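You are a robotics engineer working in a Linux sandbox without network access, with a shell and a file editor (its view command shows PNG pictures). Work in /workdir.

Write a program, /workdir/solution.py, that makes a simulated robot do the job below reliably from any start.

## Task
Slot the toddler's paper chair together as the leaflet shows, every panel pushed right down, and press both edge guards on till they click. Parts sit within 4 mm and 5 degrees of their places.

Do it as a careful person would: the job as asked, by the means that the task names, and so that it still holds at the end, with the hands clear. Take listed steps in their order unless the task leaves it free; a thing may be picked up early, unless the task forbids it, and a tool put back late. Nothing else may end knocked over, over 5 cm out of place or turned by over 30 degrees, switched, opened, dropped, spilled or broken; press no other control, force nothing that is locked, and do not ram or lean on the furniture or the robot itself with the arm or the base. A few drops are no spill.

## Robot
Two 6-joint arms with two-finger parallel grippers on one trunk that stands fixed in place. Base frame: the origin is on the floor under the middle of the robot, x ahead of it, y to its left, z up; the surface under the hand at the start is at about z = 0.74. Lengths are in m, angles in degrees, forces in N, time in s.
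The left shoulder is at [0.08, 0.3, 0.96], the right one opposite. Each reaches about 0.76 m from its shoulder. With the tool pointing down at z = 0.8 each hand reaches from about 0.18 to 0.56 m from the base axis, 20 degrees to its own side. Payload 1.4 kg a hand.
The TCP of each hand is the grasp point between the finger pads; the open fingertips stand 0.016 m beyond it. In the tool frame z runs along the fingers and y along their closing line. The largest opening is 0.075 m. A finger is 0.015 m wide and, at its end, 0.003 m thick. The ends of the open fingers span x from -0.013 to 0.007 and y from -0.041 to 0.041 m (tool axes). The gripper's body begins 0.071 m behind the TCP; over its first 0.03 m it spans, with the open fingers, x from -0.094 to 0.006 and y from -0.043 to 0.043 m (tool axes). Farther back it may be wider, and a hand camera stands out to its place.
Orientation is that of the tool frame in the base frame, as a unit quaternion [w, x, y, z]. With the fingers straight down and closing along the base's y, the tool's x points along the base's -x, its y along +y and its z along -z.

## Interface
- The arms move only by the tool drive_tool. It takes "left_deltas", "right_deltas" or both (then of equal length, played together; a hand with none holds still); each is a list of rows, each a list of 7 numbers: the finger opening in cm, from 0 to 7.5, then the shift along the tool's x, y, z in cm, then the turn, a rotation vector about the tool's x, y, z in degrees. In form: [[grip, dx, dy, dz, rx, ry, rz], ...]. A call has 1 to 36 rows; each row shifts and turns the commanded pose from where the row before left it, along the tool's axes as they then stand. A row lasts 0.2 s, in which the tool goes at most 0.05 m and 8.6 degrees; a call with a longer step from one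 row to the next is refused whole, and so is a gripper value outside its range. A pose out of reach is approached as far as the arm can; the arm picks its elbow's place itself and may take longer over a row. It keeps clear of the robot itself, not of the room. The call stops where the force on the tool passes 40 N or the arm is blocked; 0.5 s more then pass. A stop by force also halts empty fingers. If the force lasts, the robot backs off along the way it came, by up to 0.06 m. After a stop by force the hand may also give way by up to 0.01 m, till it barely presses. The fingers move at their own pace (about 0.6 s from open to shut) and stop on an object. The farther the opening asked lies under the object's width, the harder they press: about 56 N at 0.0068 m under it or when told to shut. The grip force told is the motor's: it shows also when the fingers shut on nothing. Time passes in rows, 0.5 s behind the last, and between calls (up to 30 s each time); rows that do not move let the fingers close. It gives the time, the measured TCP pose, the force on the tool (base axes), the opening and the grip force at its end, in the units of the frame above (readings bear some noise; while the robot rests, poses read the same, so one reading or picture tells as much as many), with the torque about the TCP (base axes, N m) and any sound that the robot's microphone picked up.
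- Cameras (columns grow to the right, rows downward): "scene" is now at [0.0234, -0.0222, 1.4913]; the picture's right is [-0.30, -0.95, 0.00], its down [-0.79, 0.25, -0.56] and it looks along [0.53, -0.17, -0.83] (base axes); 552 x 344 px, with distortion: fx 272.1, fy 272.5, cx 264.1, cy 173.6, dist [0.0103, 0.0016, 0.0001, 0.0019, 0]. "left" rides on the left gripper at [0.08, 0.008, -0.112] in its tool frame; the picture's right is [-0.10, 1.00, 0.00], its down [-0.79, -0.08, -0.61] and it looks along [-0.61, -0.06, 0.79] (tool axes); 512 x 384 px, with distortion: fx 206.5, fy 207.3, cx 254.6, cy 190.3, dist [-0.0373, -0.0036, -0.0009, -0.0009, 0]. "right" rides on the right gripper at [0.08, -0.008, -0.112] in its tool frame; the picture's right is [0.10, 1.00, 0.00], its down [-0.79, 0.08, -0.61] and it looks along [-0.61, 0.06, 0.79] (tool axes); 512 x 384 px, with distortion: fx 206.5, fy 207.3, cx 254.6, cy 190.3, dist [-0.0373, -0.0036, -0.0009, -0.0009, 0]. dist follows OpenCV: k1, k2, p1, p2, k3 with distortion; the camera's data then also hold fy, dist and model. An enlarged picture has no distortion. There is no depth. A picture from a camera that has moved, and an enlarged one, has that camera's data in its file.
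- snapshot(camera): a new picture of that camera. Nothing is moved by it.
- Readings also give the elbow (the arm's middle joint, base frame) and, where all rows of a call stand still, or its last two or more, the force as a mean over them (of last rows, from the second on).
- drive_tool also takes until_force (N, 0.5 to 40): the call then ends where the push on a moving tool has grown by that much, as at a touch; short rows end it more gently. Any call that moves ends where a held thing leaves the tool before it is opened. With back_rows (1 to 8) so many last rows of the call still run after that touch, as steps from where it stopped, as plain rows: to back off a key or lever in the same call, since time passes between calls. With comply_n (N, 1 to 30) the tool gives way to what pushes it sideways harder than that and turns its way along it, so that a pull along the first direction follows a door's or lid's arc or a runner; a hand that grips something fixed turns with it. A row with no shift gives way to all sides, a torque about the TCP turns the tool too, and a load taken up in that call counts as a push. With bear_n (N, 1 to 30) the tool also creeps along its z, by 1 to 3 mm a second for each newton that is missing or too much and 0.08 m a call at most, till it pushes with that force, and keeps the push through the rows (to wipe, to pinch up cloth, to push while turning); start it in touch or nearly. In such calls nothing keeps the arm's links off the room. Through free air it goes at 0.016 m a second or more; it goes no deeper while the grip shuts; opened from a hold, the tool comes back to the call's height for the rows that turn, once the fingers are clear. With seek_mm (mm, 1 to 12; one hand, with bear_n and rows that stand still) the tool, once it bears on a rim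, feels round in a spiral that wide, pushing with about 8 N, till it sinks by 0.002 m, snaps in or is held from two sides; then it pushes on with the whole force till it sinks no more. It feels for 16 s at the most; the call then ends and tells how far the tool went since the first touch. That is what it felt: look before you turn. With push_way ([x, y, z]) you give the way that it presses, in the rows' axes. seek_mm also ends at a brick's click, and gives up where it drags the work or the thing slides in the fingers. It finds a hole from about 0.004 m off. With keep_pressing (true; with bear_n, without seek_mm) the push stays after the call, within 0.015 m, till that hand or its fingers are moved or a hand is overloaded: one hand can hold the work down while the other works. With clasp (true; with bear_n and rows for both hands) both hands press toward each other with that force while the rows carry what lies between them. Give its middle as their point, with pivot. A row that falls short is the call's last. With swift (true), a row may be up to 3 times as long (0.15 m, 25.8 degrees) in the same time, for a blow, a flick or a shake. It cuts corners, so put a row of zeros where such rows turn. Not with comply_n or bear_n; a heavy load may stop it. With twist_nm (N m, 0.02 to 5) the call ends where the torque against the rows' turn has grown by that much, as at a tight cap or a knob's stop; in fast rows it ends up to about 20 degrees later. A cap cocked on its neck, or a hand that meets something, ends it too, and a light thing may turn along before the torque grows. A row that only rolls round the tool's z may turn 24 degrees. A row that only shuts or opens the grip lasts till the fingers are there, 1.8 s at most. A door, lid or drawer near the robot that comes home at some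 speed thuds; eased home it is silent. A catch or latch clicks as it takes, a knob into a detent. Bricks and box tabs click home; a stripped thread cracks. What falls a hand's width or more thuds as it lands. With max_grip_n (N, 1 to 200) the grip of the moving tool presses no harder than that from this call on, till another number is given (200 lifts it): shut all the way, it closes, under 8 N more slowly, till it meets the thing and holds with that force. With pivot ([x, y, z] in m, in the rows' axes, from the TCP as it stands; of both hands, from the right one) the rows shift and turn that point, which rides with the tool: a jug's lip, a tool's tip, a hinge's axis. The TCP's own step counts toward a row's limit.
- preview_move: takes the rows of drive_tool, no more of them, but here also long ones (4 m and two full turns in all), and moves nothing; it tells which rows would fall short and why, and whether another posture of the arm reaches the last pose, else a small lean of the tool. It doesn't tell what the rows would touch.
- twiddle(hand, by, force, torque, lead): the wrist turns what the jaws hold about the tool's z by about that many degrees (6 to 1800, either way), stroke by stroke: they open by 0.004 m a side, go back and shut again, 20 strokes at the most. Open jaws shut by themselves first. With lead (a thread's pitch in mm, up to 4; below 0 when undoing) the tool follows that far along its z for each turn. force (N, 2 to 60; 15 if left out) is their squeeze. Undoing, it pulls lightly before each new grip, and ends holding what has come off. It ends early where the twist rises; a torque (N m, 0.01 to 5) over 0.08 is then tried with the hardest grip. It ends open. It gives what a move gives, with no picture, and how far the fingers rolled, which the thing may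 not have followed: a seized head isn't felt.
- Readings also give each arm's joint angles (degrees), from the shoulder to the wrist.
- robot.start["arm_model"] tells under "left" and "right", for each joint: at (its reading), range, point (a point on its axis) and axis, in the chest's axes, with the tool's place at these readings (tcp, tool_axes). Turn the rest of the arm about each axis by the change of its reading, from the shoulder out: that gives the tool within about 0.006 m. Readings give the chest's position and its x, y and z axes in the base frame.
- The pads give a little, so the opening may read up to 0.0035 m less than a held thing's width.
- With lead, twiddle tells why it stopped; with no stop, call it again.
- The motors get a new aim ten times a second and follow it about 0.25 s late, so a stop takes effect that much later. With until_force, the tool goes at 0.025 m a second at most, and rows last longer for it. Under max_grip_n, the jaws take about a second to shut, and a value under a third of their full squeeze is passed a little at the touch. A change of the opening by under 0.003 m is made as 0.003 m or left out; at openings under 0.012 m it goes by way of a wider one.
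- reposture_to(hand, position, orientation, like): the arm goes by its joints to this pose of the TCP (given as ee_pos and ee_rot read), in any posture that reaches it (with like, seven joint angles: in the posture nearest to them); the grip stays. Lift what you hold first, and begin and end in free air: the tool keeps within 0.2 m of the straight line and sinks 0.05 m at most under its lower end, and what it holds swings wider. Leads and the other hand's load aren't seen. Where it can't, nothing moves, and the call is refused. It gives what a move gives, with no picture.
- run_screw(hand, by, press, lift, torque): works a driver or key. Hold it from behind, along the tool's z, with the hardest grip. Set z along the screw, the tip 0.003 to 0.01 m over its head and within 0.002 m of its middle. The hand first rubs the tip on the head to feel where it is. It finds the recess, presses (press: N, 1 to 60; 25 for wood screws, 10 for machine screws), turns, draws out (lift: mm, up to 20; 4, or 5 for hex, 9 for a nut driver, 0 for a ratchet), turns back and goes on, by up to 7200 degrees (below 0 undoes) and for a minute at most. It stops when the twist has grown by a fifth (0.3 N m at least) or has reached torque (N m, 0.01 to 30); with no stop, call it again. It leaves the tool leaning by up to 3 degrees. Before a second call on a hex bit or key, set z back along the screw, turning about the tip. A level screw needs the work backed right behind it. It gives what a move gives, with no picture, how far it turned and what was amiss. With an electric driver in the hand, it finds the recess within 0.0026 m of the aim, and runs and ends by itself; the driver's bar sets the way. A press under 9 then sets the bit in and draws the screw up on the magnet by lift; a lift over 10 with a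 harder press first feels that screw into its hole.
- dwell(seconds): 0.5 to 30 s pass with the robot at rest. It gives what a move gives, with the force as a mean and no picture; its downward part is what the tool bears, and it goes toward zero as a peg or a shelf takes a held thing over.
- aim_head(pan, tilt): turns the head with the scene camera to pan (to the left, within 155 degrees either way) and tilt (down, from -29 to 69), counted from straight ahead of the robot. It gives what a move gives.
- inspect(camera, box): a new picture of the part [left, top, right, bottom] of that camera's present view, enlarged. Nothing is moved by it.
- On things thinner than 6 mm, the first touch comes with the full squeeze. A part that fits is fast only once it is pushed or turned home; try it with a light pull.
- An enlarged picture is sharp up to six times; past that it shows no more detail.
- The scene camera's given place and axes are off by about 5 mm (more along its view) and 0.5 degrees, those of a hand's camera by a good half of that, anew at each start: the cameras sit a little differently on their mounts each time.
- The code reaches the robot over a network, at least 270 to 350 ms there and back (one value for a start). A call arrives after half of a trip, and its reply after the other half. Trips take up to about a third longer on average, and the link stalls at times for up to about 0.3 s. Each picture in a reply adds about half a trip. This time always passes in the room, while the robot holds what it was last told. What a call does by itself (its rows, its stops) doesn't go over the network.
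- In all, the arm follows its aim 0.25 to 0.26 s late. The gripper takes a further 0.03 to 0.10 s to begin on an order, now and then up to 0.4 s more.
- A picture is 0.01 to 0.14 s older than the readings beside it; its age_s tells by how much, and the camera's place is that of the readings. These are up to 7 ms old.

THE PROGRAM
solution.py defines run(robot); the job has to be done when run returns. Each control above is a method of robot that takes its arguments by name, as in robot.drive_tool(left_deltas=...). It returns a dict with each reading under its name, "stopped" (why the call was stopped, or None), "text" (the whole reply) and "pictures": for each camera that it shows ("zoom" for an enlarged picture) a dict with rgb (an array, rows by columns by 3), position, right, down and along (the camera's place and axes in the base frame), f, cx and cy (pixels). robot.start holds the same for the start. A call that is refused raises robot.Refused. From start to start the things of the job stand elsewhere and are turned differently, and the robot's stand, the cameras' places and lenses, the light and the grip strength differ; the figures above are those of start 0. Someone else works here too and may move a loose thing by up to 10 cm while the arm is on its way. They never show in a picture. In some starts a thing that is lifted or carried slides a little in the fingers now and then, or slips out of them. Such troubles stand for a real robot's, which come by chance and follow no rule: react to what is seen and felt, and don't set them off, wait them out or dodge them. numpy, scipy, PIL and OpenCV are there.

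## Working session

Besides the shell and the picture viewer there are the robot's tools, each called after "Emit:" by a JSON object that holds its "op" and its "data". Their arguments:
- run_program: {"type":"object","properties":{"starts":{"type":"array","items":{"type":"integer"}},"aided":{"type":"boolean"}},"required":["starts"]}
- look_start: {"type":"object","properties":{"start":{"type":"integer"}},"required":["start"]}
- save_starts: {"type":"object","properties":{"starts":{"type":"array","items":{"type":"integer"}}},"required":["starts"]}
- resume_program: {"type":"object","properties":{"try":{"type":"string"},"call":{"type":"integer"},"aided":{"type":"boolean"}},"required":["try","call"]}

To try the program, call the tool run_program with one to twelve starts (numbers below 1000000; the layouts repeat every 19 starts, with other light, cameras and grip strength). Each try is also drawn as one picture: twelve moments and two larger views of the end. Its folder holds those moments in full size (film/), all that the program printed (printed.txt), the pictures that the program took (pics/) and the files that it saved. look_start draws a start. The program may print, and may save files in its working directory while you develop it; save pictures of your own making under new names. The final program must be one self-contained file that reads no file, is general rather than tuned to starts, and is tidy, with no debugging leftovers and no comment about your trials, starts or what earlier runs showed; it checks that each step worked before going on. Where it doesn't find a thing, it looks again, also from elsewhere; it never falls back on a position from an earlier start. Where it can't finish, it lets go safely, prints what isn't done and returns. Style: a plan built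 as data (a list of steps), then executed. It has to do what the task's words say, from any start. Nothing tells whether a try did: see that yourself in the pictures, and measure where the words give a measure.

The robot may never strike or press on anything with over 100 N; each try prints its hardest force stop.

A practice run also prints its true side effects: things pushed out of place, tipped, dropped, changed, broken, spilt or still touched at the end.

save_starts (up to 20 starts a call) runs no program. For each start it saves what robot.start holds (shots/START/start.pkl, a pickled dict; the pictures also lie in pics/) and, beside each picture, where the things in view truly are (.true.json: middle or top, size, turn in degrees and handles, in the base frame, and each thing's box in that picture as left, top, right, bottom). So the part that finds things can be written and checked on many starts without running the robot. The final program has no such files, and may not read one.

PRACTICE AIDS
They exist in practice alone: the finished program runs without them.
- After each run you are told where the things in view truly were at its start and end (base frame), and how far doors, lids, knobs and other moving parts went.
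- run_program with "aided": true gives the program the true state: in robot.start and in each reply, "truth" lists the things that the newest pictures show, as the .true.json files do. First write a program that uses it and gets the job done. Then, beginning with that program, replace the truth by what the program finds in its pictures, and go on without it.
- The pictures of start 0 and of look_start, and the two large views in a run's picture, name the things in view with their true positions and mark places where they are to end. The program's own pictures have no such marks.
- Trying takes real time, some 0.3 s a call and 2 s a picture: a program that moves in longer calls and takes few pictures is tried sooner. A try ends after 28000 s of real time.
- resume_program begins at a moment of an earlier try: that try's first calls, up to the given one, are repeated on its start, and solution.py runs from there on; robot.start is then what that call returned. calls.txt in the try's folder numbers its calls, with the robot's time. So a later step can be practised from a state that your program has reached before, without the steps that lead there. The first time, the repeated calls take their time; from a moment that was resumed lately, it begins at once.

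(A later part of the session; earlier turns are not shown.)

```bash
cd /workdir/dev; cat src/50_hand.py
```

```text
# ---------------------------------------------------------------- hands

PARKED = np.array([-65.0, 10, 85, 70, 90, 0]) * DEG
STIFFNESS = np.array([80.0, 80, 80, 10, 10, 10])  # N m per radian
ROW_SHIFT, ROW_TURN = 0.046, 8.0 * DEG


class Trouble(Exception):
    """A step did not go as it should."""


class Unclear(Trouble):
    """The pictures do not show what they should."""


class Offsets:
    """Learns from pictures how the true joints and tool differ from their readings."""

    TOOL = spread(3, 0.4)

    def __init__(self, arm):
        self.arm, self.seen = arm, []
        self.postures, self.weights, self.tool = np.zeros((0, 6)), np.zeros((0, 6)), np.eye(4)

    def likeness(self, q, ages):
        apart = ((q[:, None] - self.postures) ** 2).sum(2)
        return DEG ** 2 * (2.0 ** 2 + 0.7 ** 2 * np.exp(-apart / 1.5) + 0.25 ** 2 * np.exp(-apart / 0.3 - ages / 2))

    def joints(self, q):
        q = np.atleast_2d(q)
        return self.likeness(q, np.arange(len(self.postures))[::-1]) @ self.weights

    def true(self, q):
        """True tool poses and joint places at joint readings."""
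        T, joints = self.arm.forward(q + self.joints(q))
        return T @ self.tool, joints

    def reading(self, T):
        """The joint readings at which the tool truly has these poses, and the room left to the limits."""
        true, room = self.arm.solve(T @ inverse(self.tool))
        q = true - self.joints(true - self.joints(true))
        return q, np.minimum(room, self.arm.solve(self.arm.forward(q)[0])[1])

    def doubt(self, T):
        """From 0 to 1: how unlike all postures seen so far the one for this pose is."""
        return np.linalg.norm(self.postures - self.reading(T)[0], axis=1).min(initial=1.2) / 1.2

    def learn(self, q, T, sigma):
        self.seen = self.seen[-39:] + [(q, T, sigma, self.arm.slopes(q))]
        postures, poses, sigmas, slopes = (np.array(column) for column in zip(*self.seen))
        count = len(postures)
        self.postures, self.weights, self.tool = postures, np.zeros((count, 6)), np.eye(4)
        alike = self.likeness(postures, abs(np.arange(count)[:, None] - np.arange(count)))
        rows = slopes.reshape(-1, 6)
        gram = (rows @ rows.T * np.kron(alike, np.ones((6, 6))) + np.kron(np.ones((count, count)), np.diag(self.TOOL ** 2)))
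        noise, pull = np.hypot(sigmas, spread(0.3, 0.08)).ravel() ** 2, np.zeros((count, 6))
        for _ in range(3):
            guess = self.arm.forward(postures + alike @ self.weights)[0] @ self.tool
            left = np.ravel([twist(A, B) for A, B in zip(guess, poses)]) - noise * pull.ravel()
            pull += np.linalg.solve(gram + np.diag(noise), left).reshape(count, 6)
            self.weights = np.einsum("nij,ni->nj", slopes, pull)
            self.tool = moved(np.eye(4), self.TOOL ** 2 * pull.sum(0))


class Hand:
    """An arm with its gripper and camera; hold is the pose of its load in the tool."""

    def __init__(self, cell, side):
        self.cell, self.side, self.arm = cell, side, Arm(cell.reading, side)
        self.offsets = Offsets(self.arm)
        self.command, self.opening = self.read(), min(0.075, self.tells("opening"))
        self.load, self.hold, self.width, self.last_grip, self.watching = None, None, 0.0, None, None
        picture = cell.reading["pictures"][side]
        self.camera = View(picture, inverse(self.command) @ camera_pose(picture))

    def tells(self, name):
        return self.cell.reading[f"{self.side}_{name}"]

    def read(self):
        w, *v = self.tells("ee_rot")
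        return pose(Rotation.from_quat([*v, w]).as_matrix(), self.tells("ee_pos"))

    def joints(self):
        return self.arm.solve(self.read())[0][0]

    def where(self):
        return self.offsets.true(self.joints())[0][0]

    def take(self, part, hold):
        self.load, self.hold, self.width, part.on = part, hold, float(self.tells("opening")), self
        part.T = self.where() @ hold

    def bodies(self, q=None):
        """Gripper, camera and links at these joint readings, or where they are now."""
        q = self.joints() if q is None else q
        T = self.offsets.true(q)[0][0]
        return [Body("hand", hand_shape(self.tells("opening")), T), Body("camera", CAMERA_BOOM, T),
                *self.arm.link_bodies(q + self.offsets.joints(q))]

    def bodies_at(self, *poses):
        return [body for q in self.offsets.reading(np.array(poses))[0] for body in self.bodies(q)]

    # ------------------------------------------------------------ moving

    def rows(self, postures):
        """Rows that lead the command through these joint readings, none of them too long."""
        rows = []
        for T in self.arm.forward(postures)[0]:
            for count in range(int(max(np.linalg.norm(twist(self.command, T).reshape(2, 3), axis=1)
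                                       / [0.049, 8.5 * DEG])) + 1, 0, -1):
                step = twist(self.command, T) / count
                self.command = moved(self.command, step)
                rows.append([self.opening * 100, *(step[:3] * 100).tolist(), *(step[3:] / DEG).tolist()])
        return rows

    def play(self, postures, **options):
        """Moves through joint readings. Returns why the move was stopped, if it was."""
        start, rows, self.watching = self.command, self.rows(postures), None
        for first in range(0, len(rows), 36):
            reply = self.cell.call("drive_tool", **{self.side + "_deltas": rows[first:first + 36]}, **options)
            if "row's line" in (reply["stopped"] or ""):
                way = twist(start, self.command)
                self.command = moved(start, way * (twist(start, self.read())[:3] @ way[:3] / max(way[:3] @ way[:3], 1e-9)).clip(0, 1))
                return reply["stopped"]
            if reply["stopped"] or "now the measured" in reply["text"] or "out of reach" in reply["text"]:
                self.command = self.read()
                return reply["stopped"] or "out of reach"
        return None

    def aim(self):
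        return self.arm.solve(self.command)[0][0]

    def grip(self, opening, **options):
        self.opening = float(opening)
        self.play(self.aim(), **options)
        return self.tells("opening")

    def straight(self, T, speed=0.1, onward=False, **options):
        """Takes the tool along a line to a true pose; onward keeps the lead that the command has over it."""
        lead = (self.aim() - self.joints()) * onward
        start = self.offsets.true(self.aim() - lead)[0][0]
        way = twist(start, T)
        count = int(max(np.linalg.norm(way[:3]) / speed * 5, np.linalg.norm(way[3:]) / ROW_TURN * 1.5)) + 1
        postures, room = self.offsets.reading(np.array([moved(start, way * k / count) for k in range(1, count + 1)]))
        if room.min() < -1:
            raise Trouble(f"the {self.side} arm cannot reach there")
        return self.play(postures + lead, **options)

    def leaning(self, q, force):
        """The command at which the joints' springs push the tool with a force."""
        return q + self.arm.slopes(q)[:3].T @ (force @ self.arm.forward(q)[0][0, :3, :3]) / STIFFNESS

    def push(self, force):
        """Pushes for a moment on something that holds the tool up."""
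        rest = self.aim()
        way = np.linspace(rest, self.leaning(self.joints(), force), int(np.linalg.norm(force) / 5) + 4)
        way = way[np.cumprod(self.arm.solve(self.arm.forward(way)[0])[1] > -1) > 0]
        self.play(np.vstack([way[1:], way[-1:], way[::-1], rest]))

    def withdraw(self, way, **options):
        """Shifts the tool till the readings show it, however hard the command pressed it against something."""
        goal = shift(way) @ self.where()
        for _ in range(3):
            if self.straight(goal, **options):
                return
            if (goal - self.where())[:3, 3] @ unit(way) < 0.012:
                return self.take_up_lag()
            self.command = self.read()

    def take_up_lag(self):
        """In free air the command cannot be far from the readings, whatever it was taken to be."""
        lag = twist(self.command, self.read())
        self.command = moved(self.command, lag * np.clip(np.linalg.norm(lag * [1, 1, 1, 0.2, 0.2, 0.2]) / 0.012, 0.1, 1))

    def settle(self, T, within=1.0 * MM):
        """Makes up for the joints' friction till the readings put the tool at a true pose."""
        goal = self.offsets.reading(T)[0][0]
        for _ in range(4):
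            off = twist(self.where(), T)
            if np.linalg.norm(off * [1, 1, 0.5, 0.1, 0.1, 0.1]) < within:
                break
            self.play(self.aim() + goal - self.joints())

    def paced(self, corners):
        """Joint readings along a path, one per row, slow at its ends."""
        fine = np.vstack([np.linspace(a, b, 40) for a, b in zip(corners, corners[1:])])
        T = self.arm.forward(fine)[0]
        turns = Rotation.from_matrix(T[:-1, :3, :3].transpose(0, 2, 1) @ T[1:, :3, :3]).magnitude()
        rows = np.max([np.linalg.norm(np.diff(T[:, :3, 3], axis=0), axis=1) / ROW_SHIFT, turns / ROW_TURN,
                       abs(np.diff(fine, axis=0)).max(1) / (10 * DEG)], axis=0)
        gone = np.r_[0, np.cumsum(rows)]
        steps = np.r_[0.5, np.ones(int(gone[-1])), 0.5]
        marks = np.cumsum(steps) * gone[-1] / steps.sum()
        return np.array([np.interp(marks, gone, joint) for joint in fine.T]).T

    def travel(self, goal, opening=None):
        """Goes round everything to joint readings or to a true pose."""
        if goal.ndim == 2:
            (goal,), (room,) = self.offsets.reading(goal)
            if room < -1:
                raise Trouble(f"the {self.side} arm cannot reach there")
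        self.opening = self.opening if opening is None else opening
        self.take_up_lag()
        stopped = self.play(self.paced(self.route(self.aim(), goal)))
        if stopped:
            raise Trouble(f"the {self.side} arm was stopped on its way: {stopped}")
        self.take_up_lag()

    def parked(self):
        return abs(self.aim() - PARKED).max() < 0.1

    def park(self):
        if not self.parked():
            self.travel(PARKED)

    # ------------------------------------------------------------ keeping clear

    def room(self, q, obstacles, balls):
        """How far links, and balls that ride on the tool, keep from the obstacles at these joint readings."""
        T, joints = self.offsets.true(q)
        links, radii = self.arm.link_balls(joints)
        riding = carried(T, balls)
        own = np.linalg.norm(riding[:, ::3, None] - links[:, None, :7], axis=3) - balls[::3, 3, None] - radii[:7]
        ahead = ((joints[:, 3] - joints[:, 0]) * unit(joints[:, 0] - self.arm.base)).sum(1)
        return np.min([clearance(riding, balls[:, 3], obstacles), clearance(links, radii, obstacles),
                       own.min((1, 2)) + 0.01, ahead - 0.07], axis=0)

    def ease(self, *stations):
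        """For candidate tool poses at several stations, each given with an opening and its obstacles:
        the least room to limits (degrees) and obstacles (mm). The fingertips may come closer."""
        least = np.full(len(stations[0][0]), 12.0)
        for poses, opening, obstacles in stations:
            q, room = self.offsets.reading(poses)
            least, balls = np.minimum(least, room), hand_balls(opening)
            balls[balls[:, 2] > -0.03, 3] -= 10 * MM
            hopeful = np.flatnonzero(least > -3)
            for some in np.array_split(hopeful, len(hopeful) // 100 + 1) if len(hopeful) else ():
                least[some] = np.minimum(least[some], self.room(q[some], obstacles, balls) / MM)
        return least

    def route(self, start, goal):
        """Corners of a clear path between two joint readings, found by two trees that grow toward each other."""
        obstacles = self.cell.obstacles(self)
        balls = hand_balls(max(self.opening, self.tells("opening")))
        if self.load:
            riding = self.load.shape.balls
            balls = np.vstack([balls, np.c_[apply(self.hold, riding[:, :3]), riding[:, 3]]])
        ends = np.array([start, goal])
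        at_ends = self.room(ends, obstacles, balls) - 2 * MM
        random = np.random.default_rng(0)

        def reached(a, b):
            """The last clear posture on the way from a to b."""
            q = np.linspace(a, b, int(np.linalg.norm((b - a) * [1, 1, 1, 0.7, 0.6, 0.4]) / 0.04) + 2)
            needed = (at_ends + 0.03 * np.linalg.norm(q[:, None] - ends, axis=2)).min(1).clip(None, 0.03)
            for first in range(0, len(q), 10):
                blocked = self.room(q[first:first + 10], obstacles, balls) < needed[first:first + 10]
                if blocked.any():
                    return q[max(0, first + blocked.argmax() - 1)]
            return b

        def grow(tree, toward):
            path = min(tree, key=lambda p: np.linalg.norm(p[-1] - toward))
            end = reached(path[-1], toward)
            if end is toward or np.linalg.norm(end - path[-1]) > 0.05:
                path = path + [end]
                tree.append(path)
            return path

        trees, target = [[[start]], [[goal]]], goal
        for turn in range(600):
            near = grow(trees[turn % 2], target)
            far = grow(trees[1 - turn % 2], near[-1])
            if far[-1] is near[-1]:
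                break
            target = ends[random.integers(2)] + (goal - start) * random.uniform(-0.4, 0.4) + [0, -0.15, -0.1, 0.1, 0, 0]
            target += random.normal(size=6) * min(0.7, 0.15 + turn / 150)
            target = target.clip(*(self.arm.limits + np.outer([5, 55, 22, 5, 15, 5], [DEG, 0]) - [0, 6 * DEG]).T)
        else:
            raise Trouble(f"the {self.side} arm finds no clear way")
        path = (near + far[::-1])[::-1 if turn % 2 else 1]
        path = [start] + [b for a, b in zip(path, path[1:]) if b is not a]
        for _ in range(24):
            if len(path) < 3:
                break
            first, last = np.sort(random.choice(len(path) - 1, 2, replace=False))
            a, b = (path[k] + (path[k + 1] - path[k]) * s for k, s in zip((first, last), random.uniform(-0.5, 1.5, 2).clip(0, 1)))
            if reached(a, b) is b:
                path = path[:first + 1] + [a, b] + path[last + 1:]
        return path
```

```bash
cd /workdir/dev; cat src/60_cell.py
```

```text
# ---------------------------------------------------------------- what stands where

TABLE_TOP = 0.74
HEAD_AIMS = (0, 53), (8, 58), (-6, 50)
ON_TABLE = spread([2, 2, 0.3], [0.05, 0.05, 0.4])
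FALLEN_SPREAD = spread(4, [6, 1.5, 1.5])
IN_HAND = spread([3, 2, 3], [0.6, 2.5, 0.6]), spread([3, 2, 3], [2.2, 2.5, 1])  # thin things, wide things
TABLE = Body("table", Shape([((-300, 1500), (-1500, 1500), (640, 740))]), np.eye(4))
TRUNK = Body("trunk", Shape([((-300, 170), (-450, 450), (640, 862)), ((-300, 10), (-70, 70), (640, 1600)),
                             ((-300, 80), (-110, 110), (1400, 1600))]), np.eye(4))
RACK = [("rear bar", BAR, 0, -119, "brown"), ("front bar", BAR, 0, -85, "brown"),  # panels in the stand's axes
        ("right rib", RIB, 40, -51, "brown"), ("middle rib", RIB, 40, -17, "brown"), ("left rib", RIB, 40, 17, "brown"),
        ("yellow slat", SLAT, 0, 51, "yellow"), ("green slat", SLAT, 0, 85, "green"), ("red slat", SLAT, 0, 119, "red")]
SHAPES = {"channel": CHANNEL, **{name: shape for name, shape, *_ in RACK}}


class Cell:
    """The robot and everything on its table."""

    def __init__(self, robot):
        self.robot, self.reading = robot, dict(robot.start)
        self.left, self.right = self.hands = Hand(self, "left"), Hand(self, "right")
        self.head_fix, self.wide = np.eye(4), None
        self.frame = Body("frame", FRAME, shift(Z * TABLE_TOP))
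        self.stand = Body("stand", STAND, shift(Z * TABLE_TOP), "grey")
        self.things = [self.frame, self.stand, *self.racked()]
        self.beyond, self.lost, self.heard = [], [], ""

    def call(self, control, **arguments):
        try:
            reply = getattr(self.robot, control)(**arguments)
        except self.robot.Refused as refusal:
            raise Trouble(f"{control} was refused: {refusal}") from None
        self.reading.update(reply)
        self.heard += str(reply.get("heard") or "")
        for hand in self.hands:
            if hand.load:
                hand.load.T = hand.where() @ hand.hold
                if hand.tells("opening") < hand.width - 3.5 * MM:
                    part, part.on, hand.load, hand.command = hand.load, None, None, hand.read()
                    raise Trouble(f"the {part.name} slipped out of the {hand.side} hand")
        return reply

    def racked(self):
        """The panels as the stand holds them."""
        return [Body(name, shape, self.stand.T @ shift([x * MM, y * MM, PLATE * MM - shape.hull[0, 2]]), colour, self.stand)
                for name, shape, x, y, colour in RACK]

    def waiting(self, name):
        """The parts of this name that are not in the chair yet."""
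        parts = [body for body in self.things if body.name == name and body.on is not self.frame]
        if not parts:
            raise Trouble(f"the {name} is not found")
        return parts

    def placed(self, name, place):
        """The part of this name that was let go at a place in the chair, if there is one."""
        return next((part for part in self.group(self.frame) if part.name == name
                     and np.linalg.norm((part.T - self.frame.T @ place)[:2, 3]) < 0.02), None)

    def group(self, body):
        return [body] + [part for part in self.things if part.on is body]

    def holder(self):
        return next((hand for hand in self.hands if hand.load), None)

    def other(self, hand):
        return self.right if hand is self.left else self.left

    def fixtures(self, but=None):
        return [TABLE, TRUNK, *self.beyond, *(body for body in self.things if body is not but)]

    def obstacles(self, hand):
        return self.fixtures(hand.load) + self.other(hand).bodies()

    def make_way(self, hand):
        """Parks the other hand."""
        self.other(hand).park()

    # ------------------------------------------------------------ pictures

    def head_view(self, points=None):
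        """The scene camera's picture, enlarged on these points if any are given."""
        if points is None:
            picture = self.call("snapshot", camera="scene")["pictures"]["scene"]
        else:
            picture = self.call("inspect", camera="scene", box=self.wide.box_round(points, 6))["pictures"]["zoom"]
        return View(picture, camera_pose(picture) @ self.head_fix, self.left.bodies() + self.right.bodies())

    def hand_view(self, hand, points=None):
        if points is None:
            picture = self.call("snapshot", camera=hand.side)["pictures"][hand.side]
        else:
            box = hand.camera.box_round(apply(inverse(hand.where()), points), 2.5)
            picture = self.call("inspect", camera=hand.side, box=box)["pictures"]["zoom"]
        covers = hand.bodies()[:1] + self.other(hand).bodies()
        return View(picture, hand.where() @ inverse(hand.read()) @ camera_pose(picture), covers)

    def observe(self, hand, points, loose=(), detail=None, apart=None):
        """Corrects the places of a hand, its load and the things around from new pictures, and returns these.

        The scene camera is enlarged on points, the hand's on detail. loose pairs parts with how far they may be off;
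        apart is a part that is left out of it.
        """
        near = [self.hand_view(hand)] + ([] if detail is None else [self.hand_view(hand, detail)])
        views = near + [self.head_view(points)]
        known = [b for b in self.things if b is not apart]
        standing = [b for b in known if b.on is not hand]
        tool = Body("tool", None, hand.where())
        held = [hand.load] if hand.load else []
        freedoms = [Freedom(self.group(b), b.T, ON_TABLE) for b in standing if not b.on]
        for freedom in freedoms[:2]:
            members = [b for b in freedom.members if b is not apart]
            if agreement(views[-1:], members, self.things)[1] > 100:
                if match(freedom, views[-1:], members, self.things, (0.9, 4), 0.68) < (0.55 if members[1:] else 0.45):
                    raise Unclear(f"the {members[0].name} is not where it was")
        doubt = hand.offsets.doubt(tool.T)
        freedoms.append(Freedom([tool, *near, *(v.covers[0] for v in near), *held], tool.T, spread(3 + 5 * doubt, 0.9 + 1.4 * doubt)))
        match(freedoms[-1], near, standing, self.things, (1, 1.6, 2.6), 0.66)
        singles = [Freedom([part], part.T, sigma) for part, sigma in loose]
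        for single in singles:
            match(single, views, single.members, self.things, (1, 2.5), 0.66)
        for part in held:
            singles.append(Freedom([part], tool.T, IN_HAND[hand.width > 0.02]))
            plain = agreement(views[-1:], held, self.things)[1] > 45
            match(singles[-1], views, held, self.things, (0.4, 1, 2.5) if plain else (0.1, 1, 2.5), 0.8 if plain else 0.5)
        sigmas = refine(freedoms + singles, views, known, self.things, (3, 3, 2, 2, 2, 2))
        share, count = agreement(near, standing, self.things)
        if share > 0.52 and count >= 20:
            hand.offsets.learn(hand.joints(), tool.T, sigmas[len(freedoms) - 1])
        elif count >= 100:
            raise Unclear(f"the {hand.side} hand's camera does not show what it should")
        self.note_holds()
        return views

    def note_holds(self):
        for hand in self.hands:
            if hand.load:
                hand.hold = inverse(hand.where()) @ hand.load.T

    def measure(self, hand, part, sigma, points, detail):
        """Fits a part to the pictures of an idle hand and of the head. Returns the share of its edges that agree."""
        views = self.observe(hand, points, (), detail, part)
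        share = match(Freedom([part], part.T, sigma), views, [part], self.things, (0.3, 1, 1.8), 0.8)
        if part.shape is SLAT:
            slide(views[-1], part, self.things)
            share = match(Freedom([part], part.T, sigma), views, [part], self.things, (0.3,), 0.8)
        self.note_holds()
        print("   measured", round(share, 2), ["%.2f/%d" % agreement([v], [part], self.things) for v in views])
        return share

    # ------------------------------------------------------------ finding things

    def find(self, body, xs, ys, yaws):
        """Finds the frame or the stand, with all that is slotted into it. Returns the view that shows it."""
        group = self.group(body)

        def candidates():
            if self.beyond:
                yield body.T, 0.68
            yield from ((T, 0.55) for T in itertools.islice(sweep(self.wide, group, xs, ys, yaws * DEG), 4))

        for T, enough in candidates():
            freedom = Freedom(group, body.T, ON_TABLE)
            freedom.move_to(T)
            view = self.head_view(np.vstack([member.corners() for member in group]))
            before, fine = view.T, Freedom(group, body.T, spread([6, 6, 0.1], [0.01, 0.01, 1.5]))
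            search(fine, [view], group)
            refine([fine, Freedom([view], view.T, self.head_spread())], [view], group)
            if agreement([view], group, self.things if self.beyond else group)[0] > enough:
                view.T = before
                return view
            Freedom(group, body.T, ON_TABLE).move_to(freedom.home)
        if self.beyond and group == [self.stand]:
            return self.head_view(body.corners())
        raise Unclear(f"the {body.name} is not found")

    def head_spread(self):
        return spread([4, 4, 7], 0.4) * (0.1 if self.beyond else 1)

    def find_furniture(self):
        """Finds frame and stand, and levels the scene camera by them."""
        views = [self.find(self.frame, np.arange(0.28, 0.7, 0.008), np.arange(-0.28, 0.3, 0.008), np.arange(-42, 43, 3))]
        views.append(self.find(self.stand, np.arange(0.26, 0.7, 0.01), self.frame.T[1, 3] + np.arange(0.22, 0.5, 0.006),
                               np.arange(-27, 28, 3)))
        before = views[0].T
        freedoms = [Freedom(self.group(b), b.T, spread([8, 8, 0.1], [0.01, 0.01, 1.5])) for b in (self.frame, self.stand)]
        freedoms.append(Freedom(views, before, self.head_spread()))
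        refine(freedoms, views, self.group(self.frame) + self.group(self.stand), reaches=(7, 6, 5, 4, 3, 2, 2, 2))
        self.head_fix = self.head_fix @ inverse(before) @ views[0].T
        self.wide.T = self.wide.T @ inverse(before) @ views[0].T

    def missing(self, name):
        return (len(CHANNEL_X) if name == "channel" else 1) - sum(body.name == name for body in self.things)

    def find_channels(self):
        """Finds the channels that still lie to the right of the frame."""
        probe = Body("channel", CHANNEL, shift(Z * (TABLE_TOP + PLATE * MM - CHANNEL.hull[0, 2])))
        top = np.array(list(itertools.product(np.linspace(-135, 135, 10), (-15, 0, 15), [26.5]))) * MM
        self.wide.blank("brown", self.things, probe.corners()[:, 2].max())
        places = sweep(self.wide, [probe], np.arange(0.24, 0.7, 0.008), np.arange(-0.75, self.frame.T[1, 3] - 0.1, 0.005),
                       np.arange(-45, 46, 3) * DEG, self.things[:], top)
        found = []
        for T in itertools.islice((T for T in places if overlap(Body("channel", CHANNEL, T), found) < 0.3), 10):
            channel = Body("channel", CHANNEL, T)
            view = self.head_view(channel.corners())
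            freedom = Freedom([channel], T @ shift(Z * CHANNEL.hull[1, 2]), spread([6, 5, 2], [5, 0.4, 2]))
            search(freedom, [view], [channel], self.things, 900)
            refine([freedom], [view], [channel], self.things)
            print("   channel", channel.T[:3, 3].round(3), "%.2f/%d" % agreement([view], [channel], self.things), "%.2f/%d" % agreement([view], [channel], self.things, True))
            if overlap(channel, found) < 0.05 and agreement([view], [channel], self.things)[0] > 0.6:
                found.append(channel)
                self.things.append(channel)
            if not self.missing("channel"):
                break

    def fallen_poses(self, part):
        """Likely poses round where a part was lost: upright, leaning or flat, on the table, the stand or the seat."""
        xs, ys = (middle + np.arange(-0.12, 0.121, step) for middle, step in zip(part.T[:2, 3], (0.008, 0.005)))
        yaws, view = heading(part.T) + np.arange(-36, 37, 3) * DEG, self.head_view()
        others = [body for body in self.things if body is not self.stand]
        for floor, roll in itertools.product((15, SEAT_TOP), np.arange(-90, 91, 30) * DEG):
            below = apply(pose(X * roll), part.shape.corners)[:, 2].min()
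            probe = Body(part.name, part.shape, shift(Z * (TABLE_TOP + floor * MM - below)), part.colour)
            yield from itertools.islice(sweep(view, [probe], xs, ys, yaws, others, roll=roll), 3 if floor < 99 else 1)

    def find_fallen(self, part):
        """Looks for the pose of a lost part that explains the most of the picture. Returns whether there is one."""
        places = [self.frame.T @ step.place for step in PLAN if step.part == part.name]
        poses = places + list(self.fallen_poses(part))
        view = self.head_view(np.vstack([apply(T, part.shape.corners) for T in poses[len(places):]]))

        def explained(bodies):
            share, count = agreement([view], bodies, bodies)
            return (share - 0.5) * count

        fits, plain = [], explained(self.things)
        for T in poses:
            probe = Body(part.name, part.shape, T, part.colour)
            share = match(Freedom([probe], T, FALLEN_SPREAD), [view], [probe], self.things, (1,), 1)
            if share > 0.55 and overlap(probe, [b for b in self.things if b.shape is part.shape]) < 0.3:
                fits.append((explained(self.things + [probe]) - plain, probe))
        for gain, probe in sorted(fits, key=lambda fit: -fit[0])[:3]:
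            close = self.head_view(probe.corners())
            share = match(Freedom([probe], probe.T, FALLEN_SPREAD), [close], [probe], self.things, (0.3, 1), 0.85)
            print("   fallen", part.name, round(gain), round(share, 2), probe.T[:3, 3].round(3), round(heading(probe.T) / DEG), probe.T[2, :3].round(2))
            if gain > 8 and share > 0.7:
                if any(abs(twist(T, probe.T)[:2]).max() < 0.008 for T in places) and probe.T[2, 2] > 0.95:
                    probe.on = self.frame
                self.things.append(probe)
                return True
        return False

    def survey(self):
        """With both arms parked: finds everything that is not in a hand, with the head turned otherwise if need be."""
        self.lost += [body for body in self.things if not body.on and body.name in SHAPES]
        for aim in HEAD_AIMS:
            self.call("aim_head", pan=aim[0], tilt=aim[1])
            self.wide = self.head_view()
            self.things = [b for b in self.things if b.on or b in (self.frame, self.stand)]
            try:
                self.find_furniture()
            except Unclear:
                if aim == HEAD_AIMS[-1]:
                    raise
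                continue
            if self.missing("channel"):
                self.find_channels()
            for part in self.lost:
                if self.missing(part.name) and overlap(part, [b for b in self.things if b.name == part.name]) < 0.5:
                    self.find_fallen(part)
            if not any(map(self.missing, SHAPES)):
                self.lost = []
                break
        self.beyond = self.beyond or self.unknown_ground()

    def unknown_ground(self):
        """Boxes that keep the arms from whatever else stands behind the channels or left of the stand."""
        back = max(channel.corners()[:, 0].max() for channel in self.waiting("channel")) / MM + 30
        side, left = (f(b.corners()[:, 1]) / MM for f, b in ((np.min, self.frame), (np.max, self.stand)))
        return [Body("beyond", Shape([box]), np.eye(4)) for box in (((back, 1200), (-900, side - 30), (740, 1010)),
                                                                  ((100, 1200), (left + 50, 1200), (740, 870)))]

    def open_view(self):
        """Raises both hands and swings them out of the scene camera's way."""
        rows = {}
        for hand in self.hands:
            raised = hand.arm.solve(shift(Z * 0.12) @ hand.command)[0][0]
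            rows[hand.side + "_deltas"] = hand.rows(hand.paced([hand.aim(), raised, PARKED]))
        length = max(map(len, rows.values()))
        self.call("drive_tool", **{k: r + [[r[-1][0], 0, 0, 0, 0, 0, 0]] * (length - len(r)) for k, r in rows.items()})
```

```bash
cd /workdir/dev; cat src/65_grips.py
```

```text
# ---------------------------------------------------------------- grips

HALF_TURN = pose(Z * np.pi)
RACKED_SPREAD = spread([3, 1, 0.5], [1.5, 0.3, 0.4])
LOOSE_SPREAD = spread([4, 3, 1.5], [3, 0.4, 1.5])
Grip = collections.namedtuple("Grip", "T back width opening force cost")  # T and the way back are in the part's axes


class Kind:
    """How a kind of part is taken from above and slotted in (mm, N)."""

    def __init__(self, side, width, opening, depth, spots, catches=(), release=-1, force=200):
        self.side, self.spots, self.force = side, spots, force
        self.width, self.opening, self.depth, self.release = (v * MM for v in (width, opening, depth, release))
        self.catches = np.array(catches) * MM


KINDS = {BAR: Kind("left", 6, 26, 14, (-90, -76, -44, -30, -16, 16, 30, 44, 76, 90), (90, 45)),
         RIB: Kind("left", 6, 26, 14, (-75, -25, 25, 75), (70, 35)),
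         SLAT: Kind("left", 6, 26, 14, range(-120, 121, 15)),
         CHANNEL: Kind("right", 48, 63, -3, range(-120, 121, 15), (47, 22), 15, 30)}
PINCHES = {  # other ways to hold a part: closing line, width, opening, and the x, y and z of spots between the fingers
    BAR: [(X, 52, 56, (-30, 30), [0], (22, 38)), (Y, 6, 20, (-30, 30), [0], [40])],
    RIB: [(X, 34, 46, (-25, 25), [0], (18, 28)), (Y, 6, 20, (-25, 25), [0], [30])],
    SLAT: [(Z, 52, 66, range(-105, 106, 15), [0], [0]), (Y, 6, 20, (-75, -60, -45, 45, 60, 75), [0], [21])],
    CHANNEL: [(Z, 53, 67, (-90, -30, 30, 90), (-14, 14), [0])]}
EDGE_FORCE = 30


def raised(T, height):
    return shift(Z * height) @ T


def backed(T, distance):
    return T @ shift(-Z * distance)


def lean_of(part):
    return np.arctan2(part.T[2, 1], part.T[2, 2])


def righted(part, height):
    """In a part's axes: its pose if it were stood up straight about its middle line at some height."""
    return pose(-X * lean_of(part), Z * height) @ shift(-Z * height)


def tool_poses(T, grips, distance=0.0):
    """The tool's poses for these grips on a part at pose T, drawn back by a distance."""
    poses = np.array([grip.T for grip in grips])
    poses[:, :3, 3] += distance * np.array([grip.back for grip in grips])
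    return T @ poses


def fitting(shape, grips):
    """Those grips at which the gripper's body and camera are clear of the part."""
    balls = hand_balls(0)
    balls = balls[balls[:, 2] < -0.07]
    balls[-1, 3] += 0.015
    gaps = clearance(carried(tool_poses(np.eye(4), grips), balls), balls[:, 3], [Body("part", shape, np.eye(4))])
    return list(itertools.compress(grips, gaps > 4 * MM))


@functools.cache
def top_grips(shape):
    """Grips on a part's faces from above."""
    kind = KINDS[shape]
    return fitting(shape, [Grip(top_grip([spot * MM, 0, shape.hull[1, 2] - kind.depth], tilt * DEG, spin * DEG), Z,
                                kind.width, kind.opening, kind.force, abs(spot) / 40 + abs(tilt) / 25)
                           for spot, tilt, spin in itertools.product(kind.spots, range(-35, 61, 5), (0, 180))])


@functools.cache
def spare_grips(shape):
    """Grips from all round for a part that has fallen over: across its edges, on a tab, or on the very rim."""
    grips = []
    for line, width, opening, *spots in PINCHES[shape]:
        square = pose(np.c_[np.cross(line, np.roll(line, 1)), line, np.roll(line, 1)])
        for *spot, flip, turn, out in itertools.product(*spots, (0, 180), range(0, 360, 15), (7, 13)):
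            T = shift(np.array(spot) * MM) @ square @ pose(Y * turn * DEG) @ pose(Z * flip * DEG)
            cost = abs(spot[0]) / 40 + 5 * abs(T[0, 2]) + out / 3 + 20 / (opening - width)
            if abs(T[0, 2]) < 0.6:
                grips.append(Grip(backed(T, out * MM), -T[:3, 2], width * MM, opening * MM, EDGE_FORCE, cost))
    return fitting(shape, grips)


# ---------------------------------------------------------------- taking a part

def get_bearings(cell, hand, over):
    """Before a hand's first job: looks down on things from high above, to learn how far its readings are off."""
    if not hand.offsets.seen:
        cell.make_way(hand)
        x, y = min(over.T[0, 3], 0.48), over.T[1, 3]
        options = np.array(list(itertools.product((0, 0.04, 0.08, 0.12), (0, 0.04), (0, 10, 20, 30))))
        poses = np.array([top_grip([x - back, y, 0.96 + up], tilt * DEG) for back, up, tilt in options])
        q, room = hand.offsets.reading(poses)
        ease = np.minimum(room, hand.room(q, cell.obstacles(hand), hand_balls(0.075)) / MM - 30)
        hand.travel(poses[(ease.clip(None, 5) - options @ [20, 20, 0.08]).argmax()])
        cell.observe(hand, over.corners())


def look(cell, hand, points, loose=(), detail=None):
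    """Looks with a hand's own camera and the head's, and makes sure that the parts in question are there."""
    views = cell.observe(hand, points, loose, detail)
    for part in [part for part, _ in loose] + ([hand.load] if hand.load else []):
        share, count = agreement(views, [part], cell.things)
        ends, end_count = agreement(views, [part], cell.things, ends_only=True)
        slid = part.shape is CHANNEL and not part.on and end_count >= 8 and ends < 0.5
        if share < (0.4 if part is hand.load else 0.5) or count < 8 or slid:
            part.on = part.on if part.on in cell.hands else None
            raise Unclear(f"the {part.name} is not where it was")


def close_in(hand, goal, look_anew, within=3 * MM):
    """Looks and corrects till the tool truly stands at the pose that goal() gives."""
    for _ in range(4):
        look_anew()
        off = np.linalg.norm(twist(hand.where(), goal()) * [1, 1, 1, 0.14, 0.14, 0.14])
        if off > within:
            hand.straight(goal())
        hand.settle(goal(), within / 3)
        if off < 2 * within:
            return
    raise Trouble(f"the {hand.side} hand does not come to rest in its place")


def reach_for(hand, part, T):
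    """Takes the open fingers round a part, or back again if they do not get there freely."""
    start = hand.where()
    way = (T - start)[:3, 3]
    if hand.straight(T, until_force=12) or (T - hand.where())[:3, 3] @ unit(way) > 0.009:
        hand.straight(start)
        raise Trouble(f"the {hand.side} hand met something on its way to the {part.name}")
    hand.settle(T, 1.5 * MM)


def close_on(hand, part, grip):
    """Shuts the fingers on a part, and returns its pose in the tool. They centre it, and square it if it is thin."""
    hold, hand.last_grip = inverse(hand.where()) @ part.T, grip
    if abs(hand.grip(0, max_grip_n=grip.force) - grip.width + MM) > 3.6 * MM:
        hand.grip(grip.opening)
        raise Trouble(f"the {hand.side} hand did not close on the {part.name}")
    if grip.width < 0.02:
        across = hold[:3, abs(hold[1, :3]).argmax()]
        hold = pose(np.cross(across, Y * np.sign(across[1]))) @ hold
    return shift(-Y * apply(hold, grip.T[:3, 3])[1]) @ hold


def approach(cell, hand, part, grip):
    """Brings a hand by sight to its grip on a part."""
    if part.on:
        play = RACKED_SPREAD if part.on is cell.stand else spread(2, 0.8)
    else:
        play = ON_TABLE if part is cell.frame else LOOSE_SPREAD
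    within = np.clip((grip.opening - grip.width) / 3, 2 * MM, 5 * MM)

    def before(distance):
        return tool_poses(part.T, [grip], distance)[0]

    def look_anew():
        look(cell, hand, part.corners(), [(part, play)])

    hand.travel(before(0.056 + 0.025 * hand.offsets.doubt(before(0))), grip.opening)
    close_in(hand, lambda: before(0.046), look_anew, within)
    reach_for(hand, part, before(0))
    if not part.on:
        look_anew()
        hand.settle(before(0), within)


def grasp(cell, hand, part, grip):
    approach(cell, hand, part, grip)
    return close_on(hand, part, grip)


def pick_up(cell, hand, part, grip):
    hand.take(part, grasp(cell, hand, part, grip))
    hand.straight(raised(hand.where(), 0.1), 0.15)
    cell.observe(hand, part.corners())


def let_go(hand, on, by=0.012):
    part = hand.load
    hand.load, part.on = None, on
    hand.grip(min(0.075, hand.tells("opening") + by))


# ---------------------------------------------------------------- passing a part from hand to hand

def takeable(cell, hand, part, grips):
    """Those grips with which a hand can pick a part up; the tighter they are, the more they cost."""
    obstacles, result = cell.fixtures(part), []
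    for opening, group in itertools.groupby(grips, lambda grip: grip.opening):
        some, balls = list(group), hand_balls(opening)
        poses, tips = tool_poses(part.T, some), balls[balls[:, 2] > -0.03]
        ease = hand.ease((poses, opening, obstacles), (tool_poses(part.T, some, 0.06), opening, obstacles),
                         (raised(poses, 0.1), opening, []))
        gaps = np.min([clearance(carried(tool_poses(part.T, some, distance), tips), tips[:, 3], cell.fixtures(), 0.004)
                       for distance in (0, 0.005, 0.012, 0.025)], axis=0) / MM
        result += [grip._replace(cost=grip.cost + 2 * max(0, 9 - e) + 2 * (4 - gap))
                   for grip, e, gap in zip(some, ease, gaps) if e > 3 and gap > 0.5]
    return result


def prop_up(cell, hand, panel):
    """Pushes the foot of a panel toward the neighbour that it leans on, so that its top rises clear of that."""
    lean, (foot, top) = lean_of(panel), panel.shape.hull[:, 2]
    plumb, side = righted(panel, foot), np.sign(lean)
    pushes = takeable(cell, hand, panel, [
        Grip(plumb @ top_grip([spot * MM, side * 0.011, foot + 0.012], tilt * DEG, spin), plumb[:3, 2], 0, 0, 0, abs(spot) / 10)
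        for spot, tilt, spin in itertools.product(range(-60, 61, 15), range(-30, 41, 10), (0, np.pi))])
    if pushes:
        approach(cell, hand, panel, min(pushes, key=lambda push: push.cost))
        stroke = 0.006 + (top - foot - 0.016) * (np.tan(abs(lean)) - 0.3)
        hand.straight(shift(-side * stroke * (panel.T @ plumb)[:3, 1]) @ hand.where(), 0.03)
        hand.straight(raised(hand.where(), 0.07))


def grip_pairs(firsts, seconds):
    """Pairs of grips that two hands can have on one part, the cheapest first, each with the gap between the hands."""
    balls, pairs = hand_balls(seconds[0].opening), []
    takers = np.hstack([carried(tool_poses(np.eye(4), seconds, distance), balls) for distance in (0, 0.06)])
    for first in firsts:
        giver = [Body("hand", shape, tool_poses(np.eye(4), [first], distance)[0])
                 for shape in (hand_shape(first.opening), CAMERA_BOOM) for distance in (0, 0.045)]
        gaps = clearance(takers, np.tile(balls[:, 3], 2), giver)
        pairs += [(first, second, gap) for second, gap in zip(seconds, gaps) if gap > 0.012]
    return sorted(pairs, key=lambda pair: pair[0].cost + pair[1].cost + max(0, 33 - pair[2] / MM) / 2)


def plan_hand_over(cell, giver, part, seconds):
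    """The giver's grip on a part, one of the second grips for the other hand, and the part's pose in the air."""
    taker, obstacles = cell.other(giver), cell.fixtures(part)
    if giver.load:
        firsts = [giver.last_grip._replace(T=inverse(giver.hold))]
    else:
        firsts = takeable(cell, giver, part, top_grips(part.shape) + ([] if part.on else spare_grips(part.shape)))
    pairs = grip_pairs(firsts, seconds)[:300] if seconds else []
    level = np.array([pose(Z * yaw * DEG, at) for *at, yaw in itertools.product(
        np.arange(0.3, 0.55, 0.04), np.arange(-0.12, 0.2, 0.06), (1.0, 1.06, 1.12), range(0, 360, 15))])
    for roll in (0, 45, -45, 90, -90):
        places, rooms = level @ pose(X * roll * DEG), {}
        places = places[clearance(carried(places, part.shape.corners), np.zeros(8), obstacles) > 0.03]
        far = np.linalg.norm(places[:, :3, 3] - apply(cell.frame.T, [-0.06, 0, 0.28]), axis=1)
        for first, second, gap in pairs:
            for hand, grip in ((giver, first), (taker, second)):
                if id(grip) not in rooms:
                    rooms[id(grip)] = np.minimum(*(hand.arm.solve(tool_poses(places, [grip], d))[1] for d in (0, 0.06)))
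            room = np.minimum(rooms[id(first)], rooms[id(second)]).clip(None, 15)
            for place in places[np.argsort(15 * far - room - 99 * (room > 9))[:min(12, (room > 9).sum())]]:
                giving, q = (place @ first.T)[None], taker.offsets.reading(tool_poses(place, [second]))[0]
                if (clearance(carried(place[None], part.shape.balls), part.shape.balls[:, 3], obstacles)[0] > 0.025
                        and giver.ease((giving, first.opening, obstacles))[0] > 8
                        and taker.ease(*((tool_poses(place, [second], d), second.opening, obstacles) for d in (0, 0.06)))[0] > 8
                        and taker.room(q, giver.bodies_at(*giving), hand_balls(second.opening))[0] > min(0.025, gap - 0.008)):
                    print("   meeting", roll, round(heading(place) / DEG), place[:3, 3].round(2), "first", (first.T[:3, 3] / MM).round(), first.T[:3, 2].round(2), round(first.cost, 1), "second", (second.T[:3, 3] / MM).round(), second.T[:3, 2].round(2), round(gap / MM))
                    return first, second, place
    raise Trouble(f"no way is found to pass the {part.name} from hand to hand")


def hand_over(cell, giver, part, seconds):
    """Picks a part up with one hand and passes it to the other, which takes it with one of these grips."""
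    taker = cell.other(giver)
    get_bearings(cell, taker, cell.frame)
    get_bearings(cell, giver, part.on or part)
    cell.make_way(giver)
    try:
        first, second, meeting = plan_hand_over(cell, giver, part, seconds)
    except Trouble:
        if not part.on and part.shape is not CHANNEL and 20 * DEG < abs(lean_of(part)) < 50 * DEG:
            prop_up(cell, giver, part)
        raise
    if not giver.load:
        pick_up(cell, giver, part, first)
    giver.travel(meeting @ inverse(giver.hold))
    cell.observe(giver, part.corners())
    hold = grasp(cell, taker, part, second)
    let_go(giver, None, first.opening - first.width + MM)
    taker.take(part, hold)
    giver.straight(shift(part.T[:3, :3] @ first.back * 0.045) @ giver.where())
```

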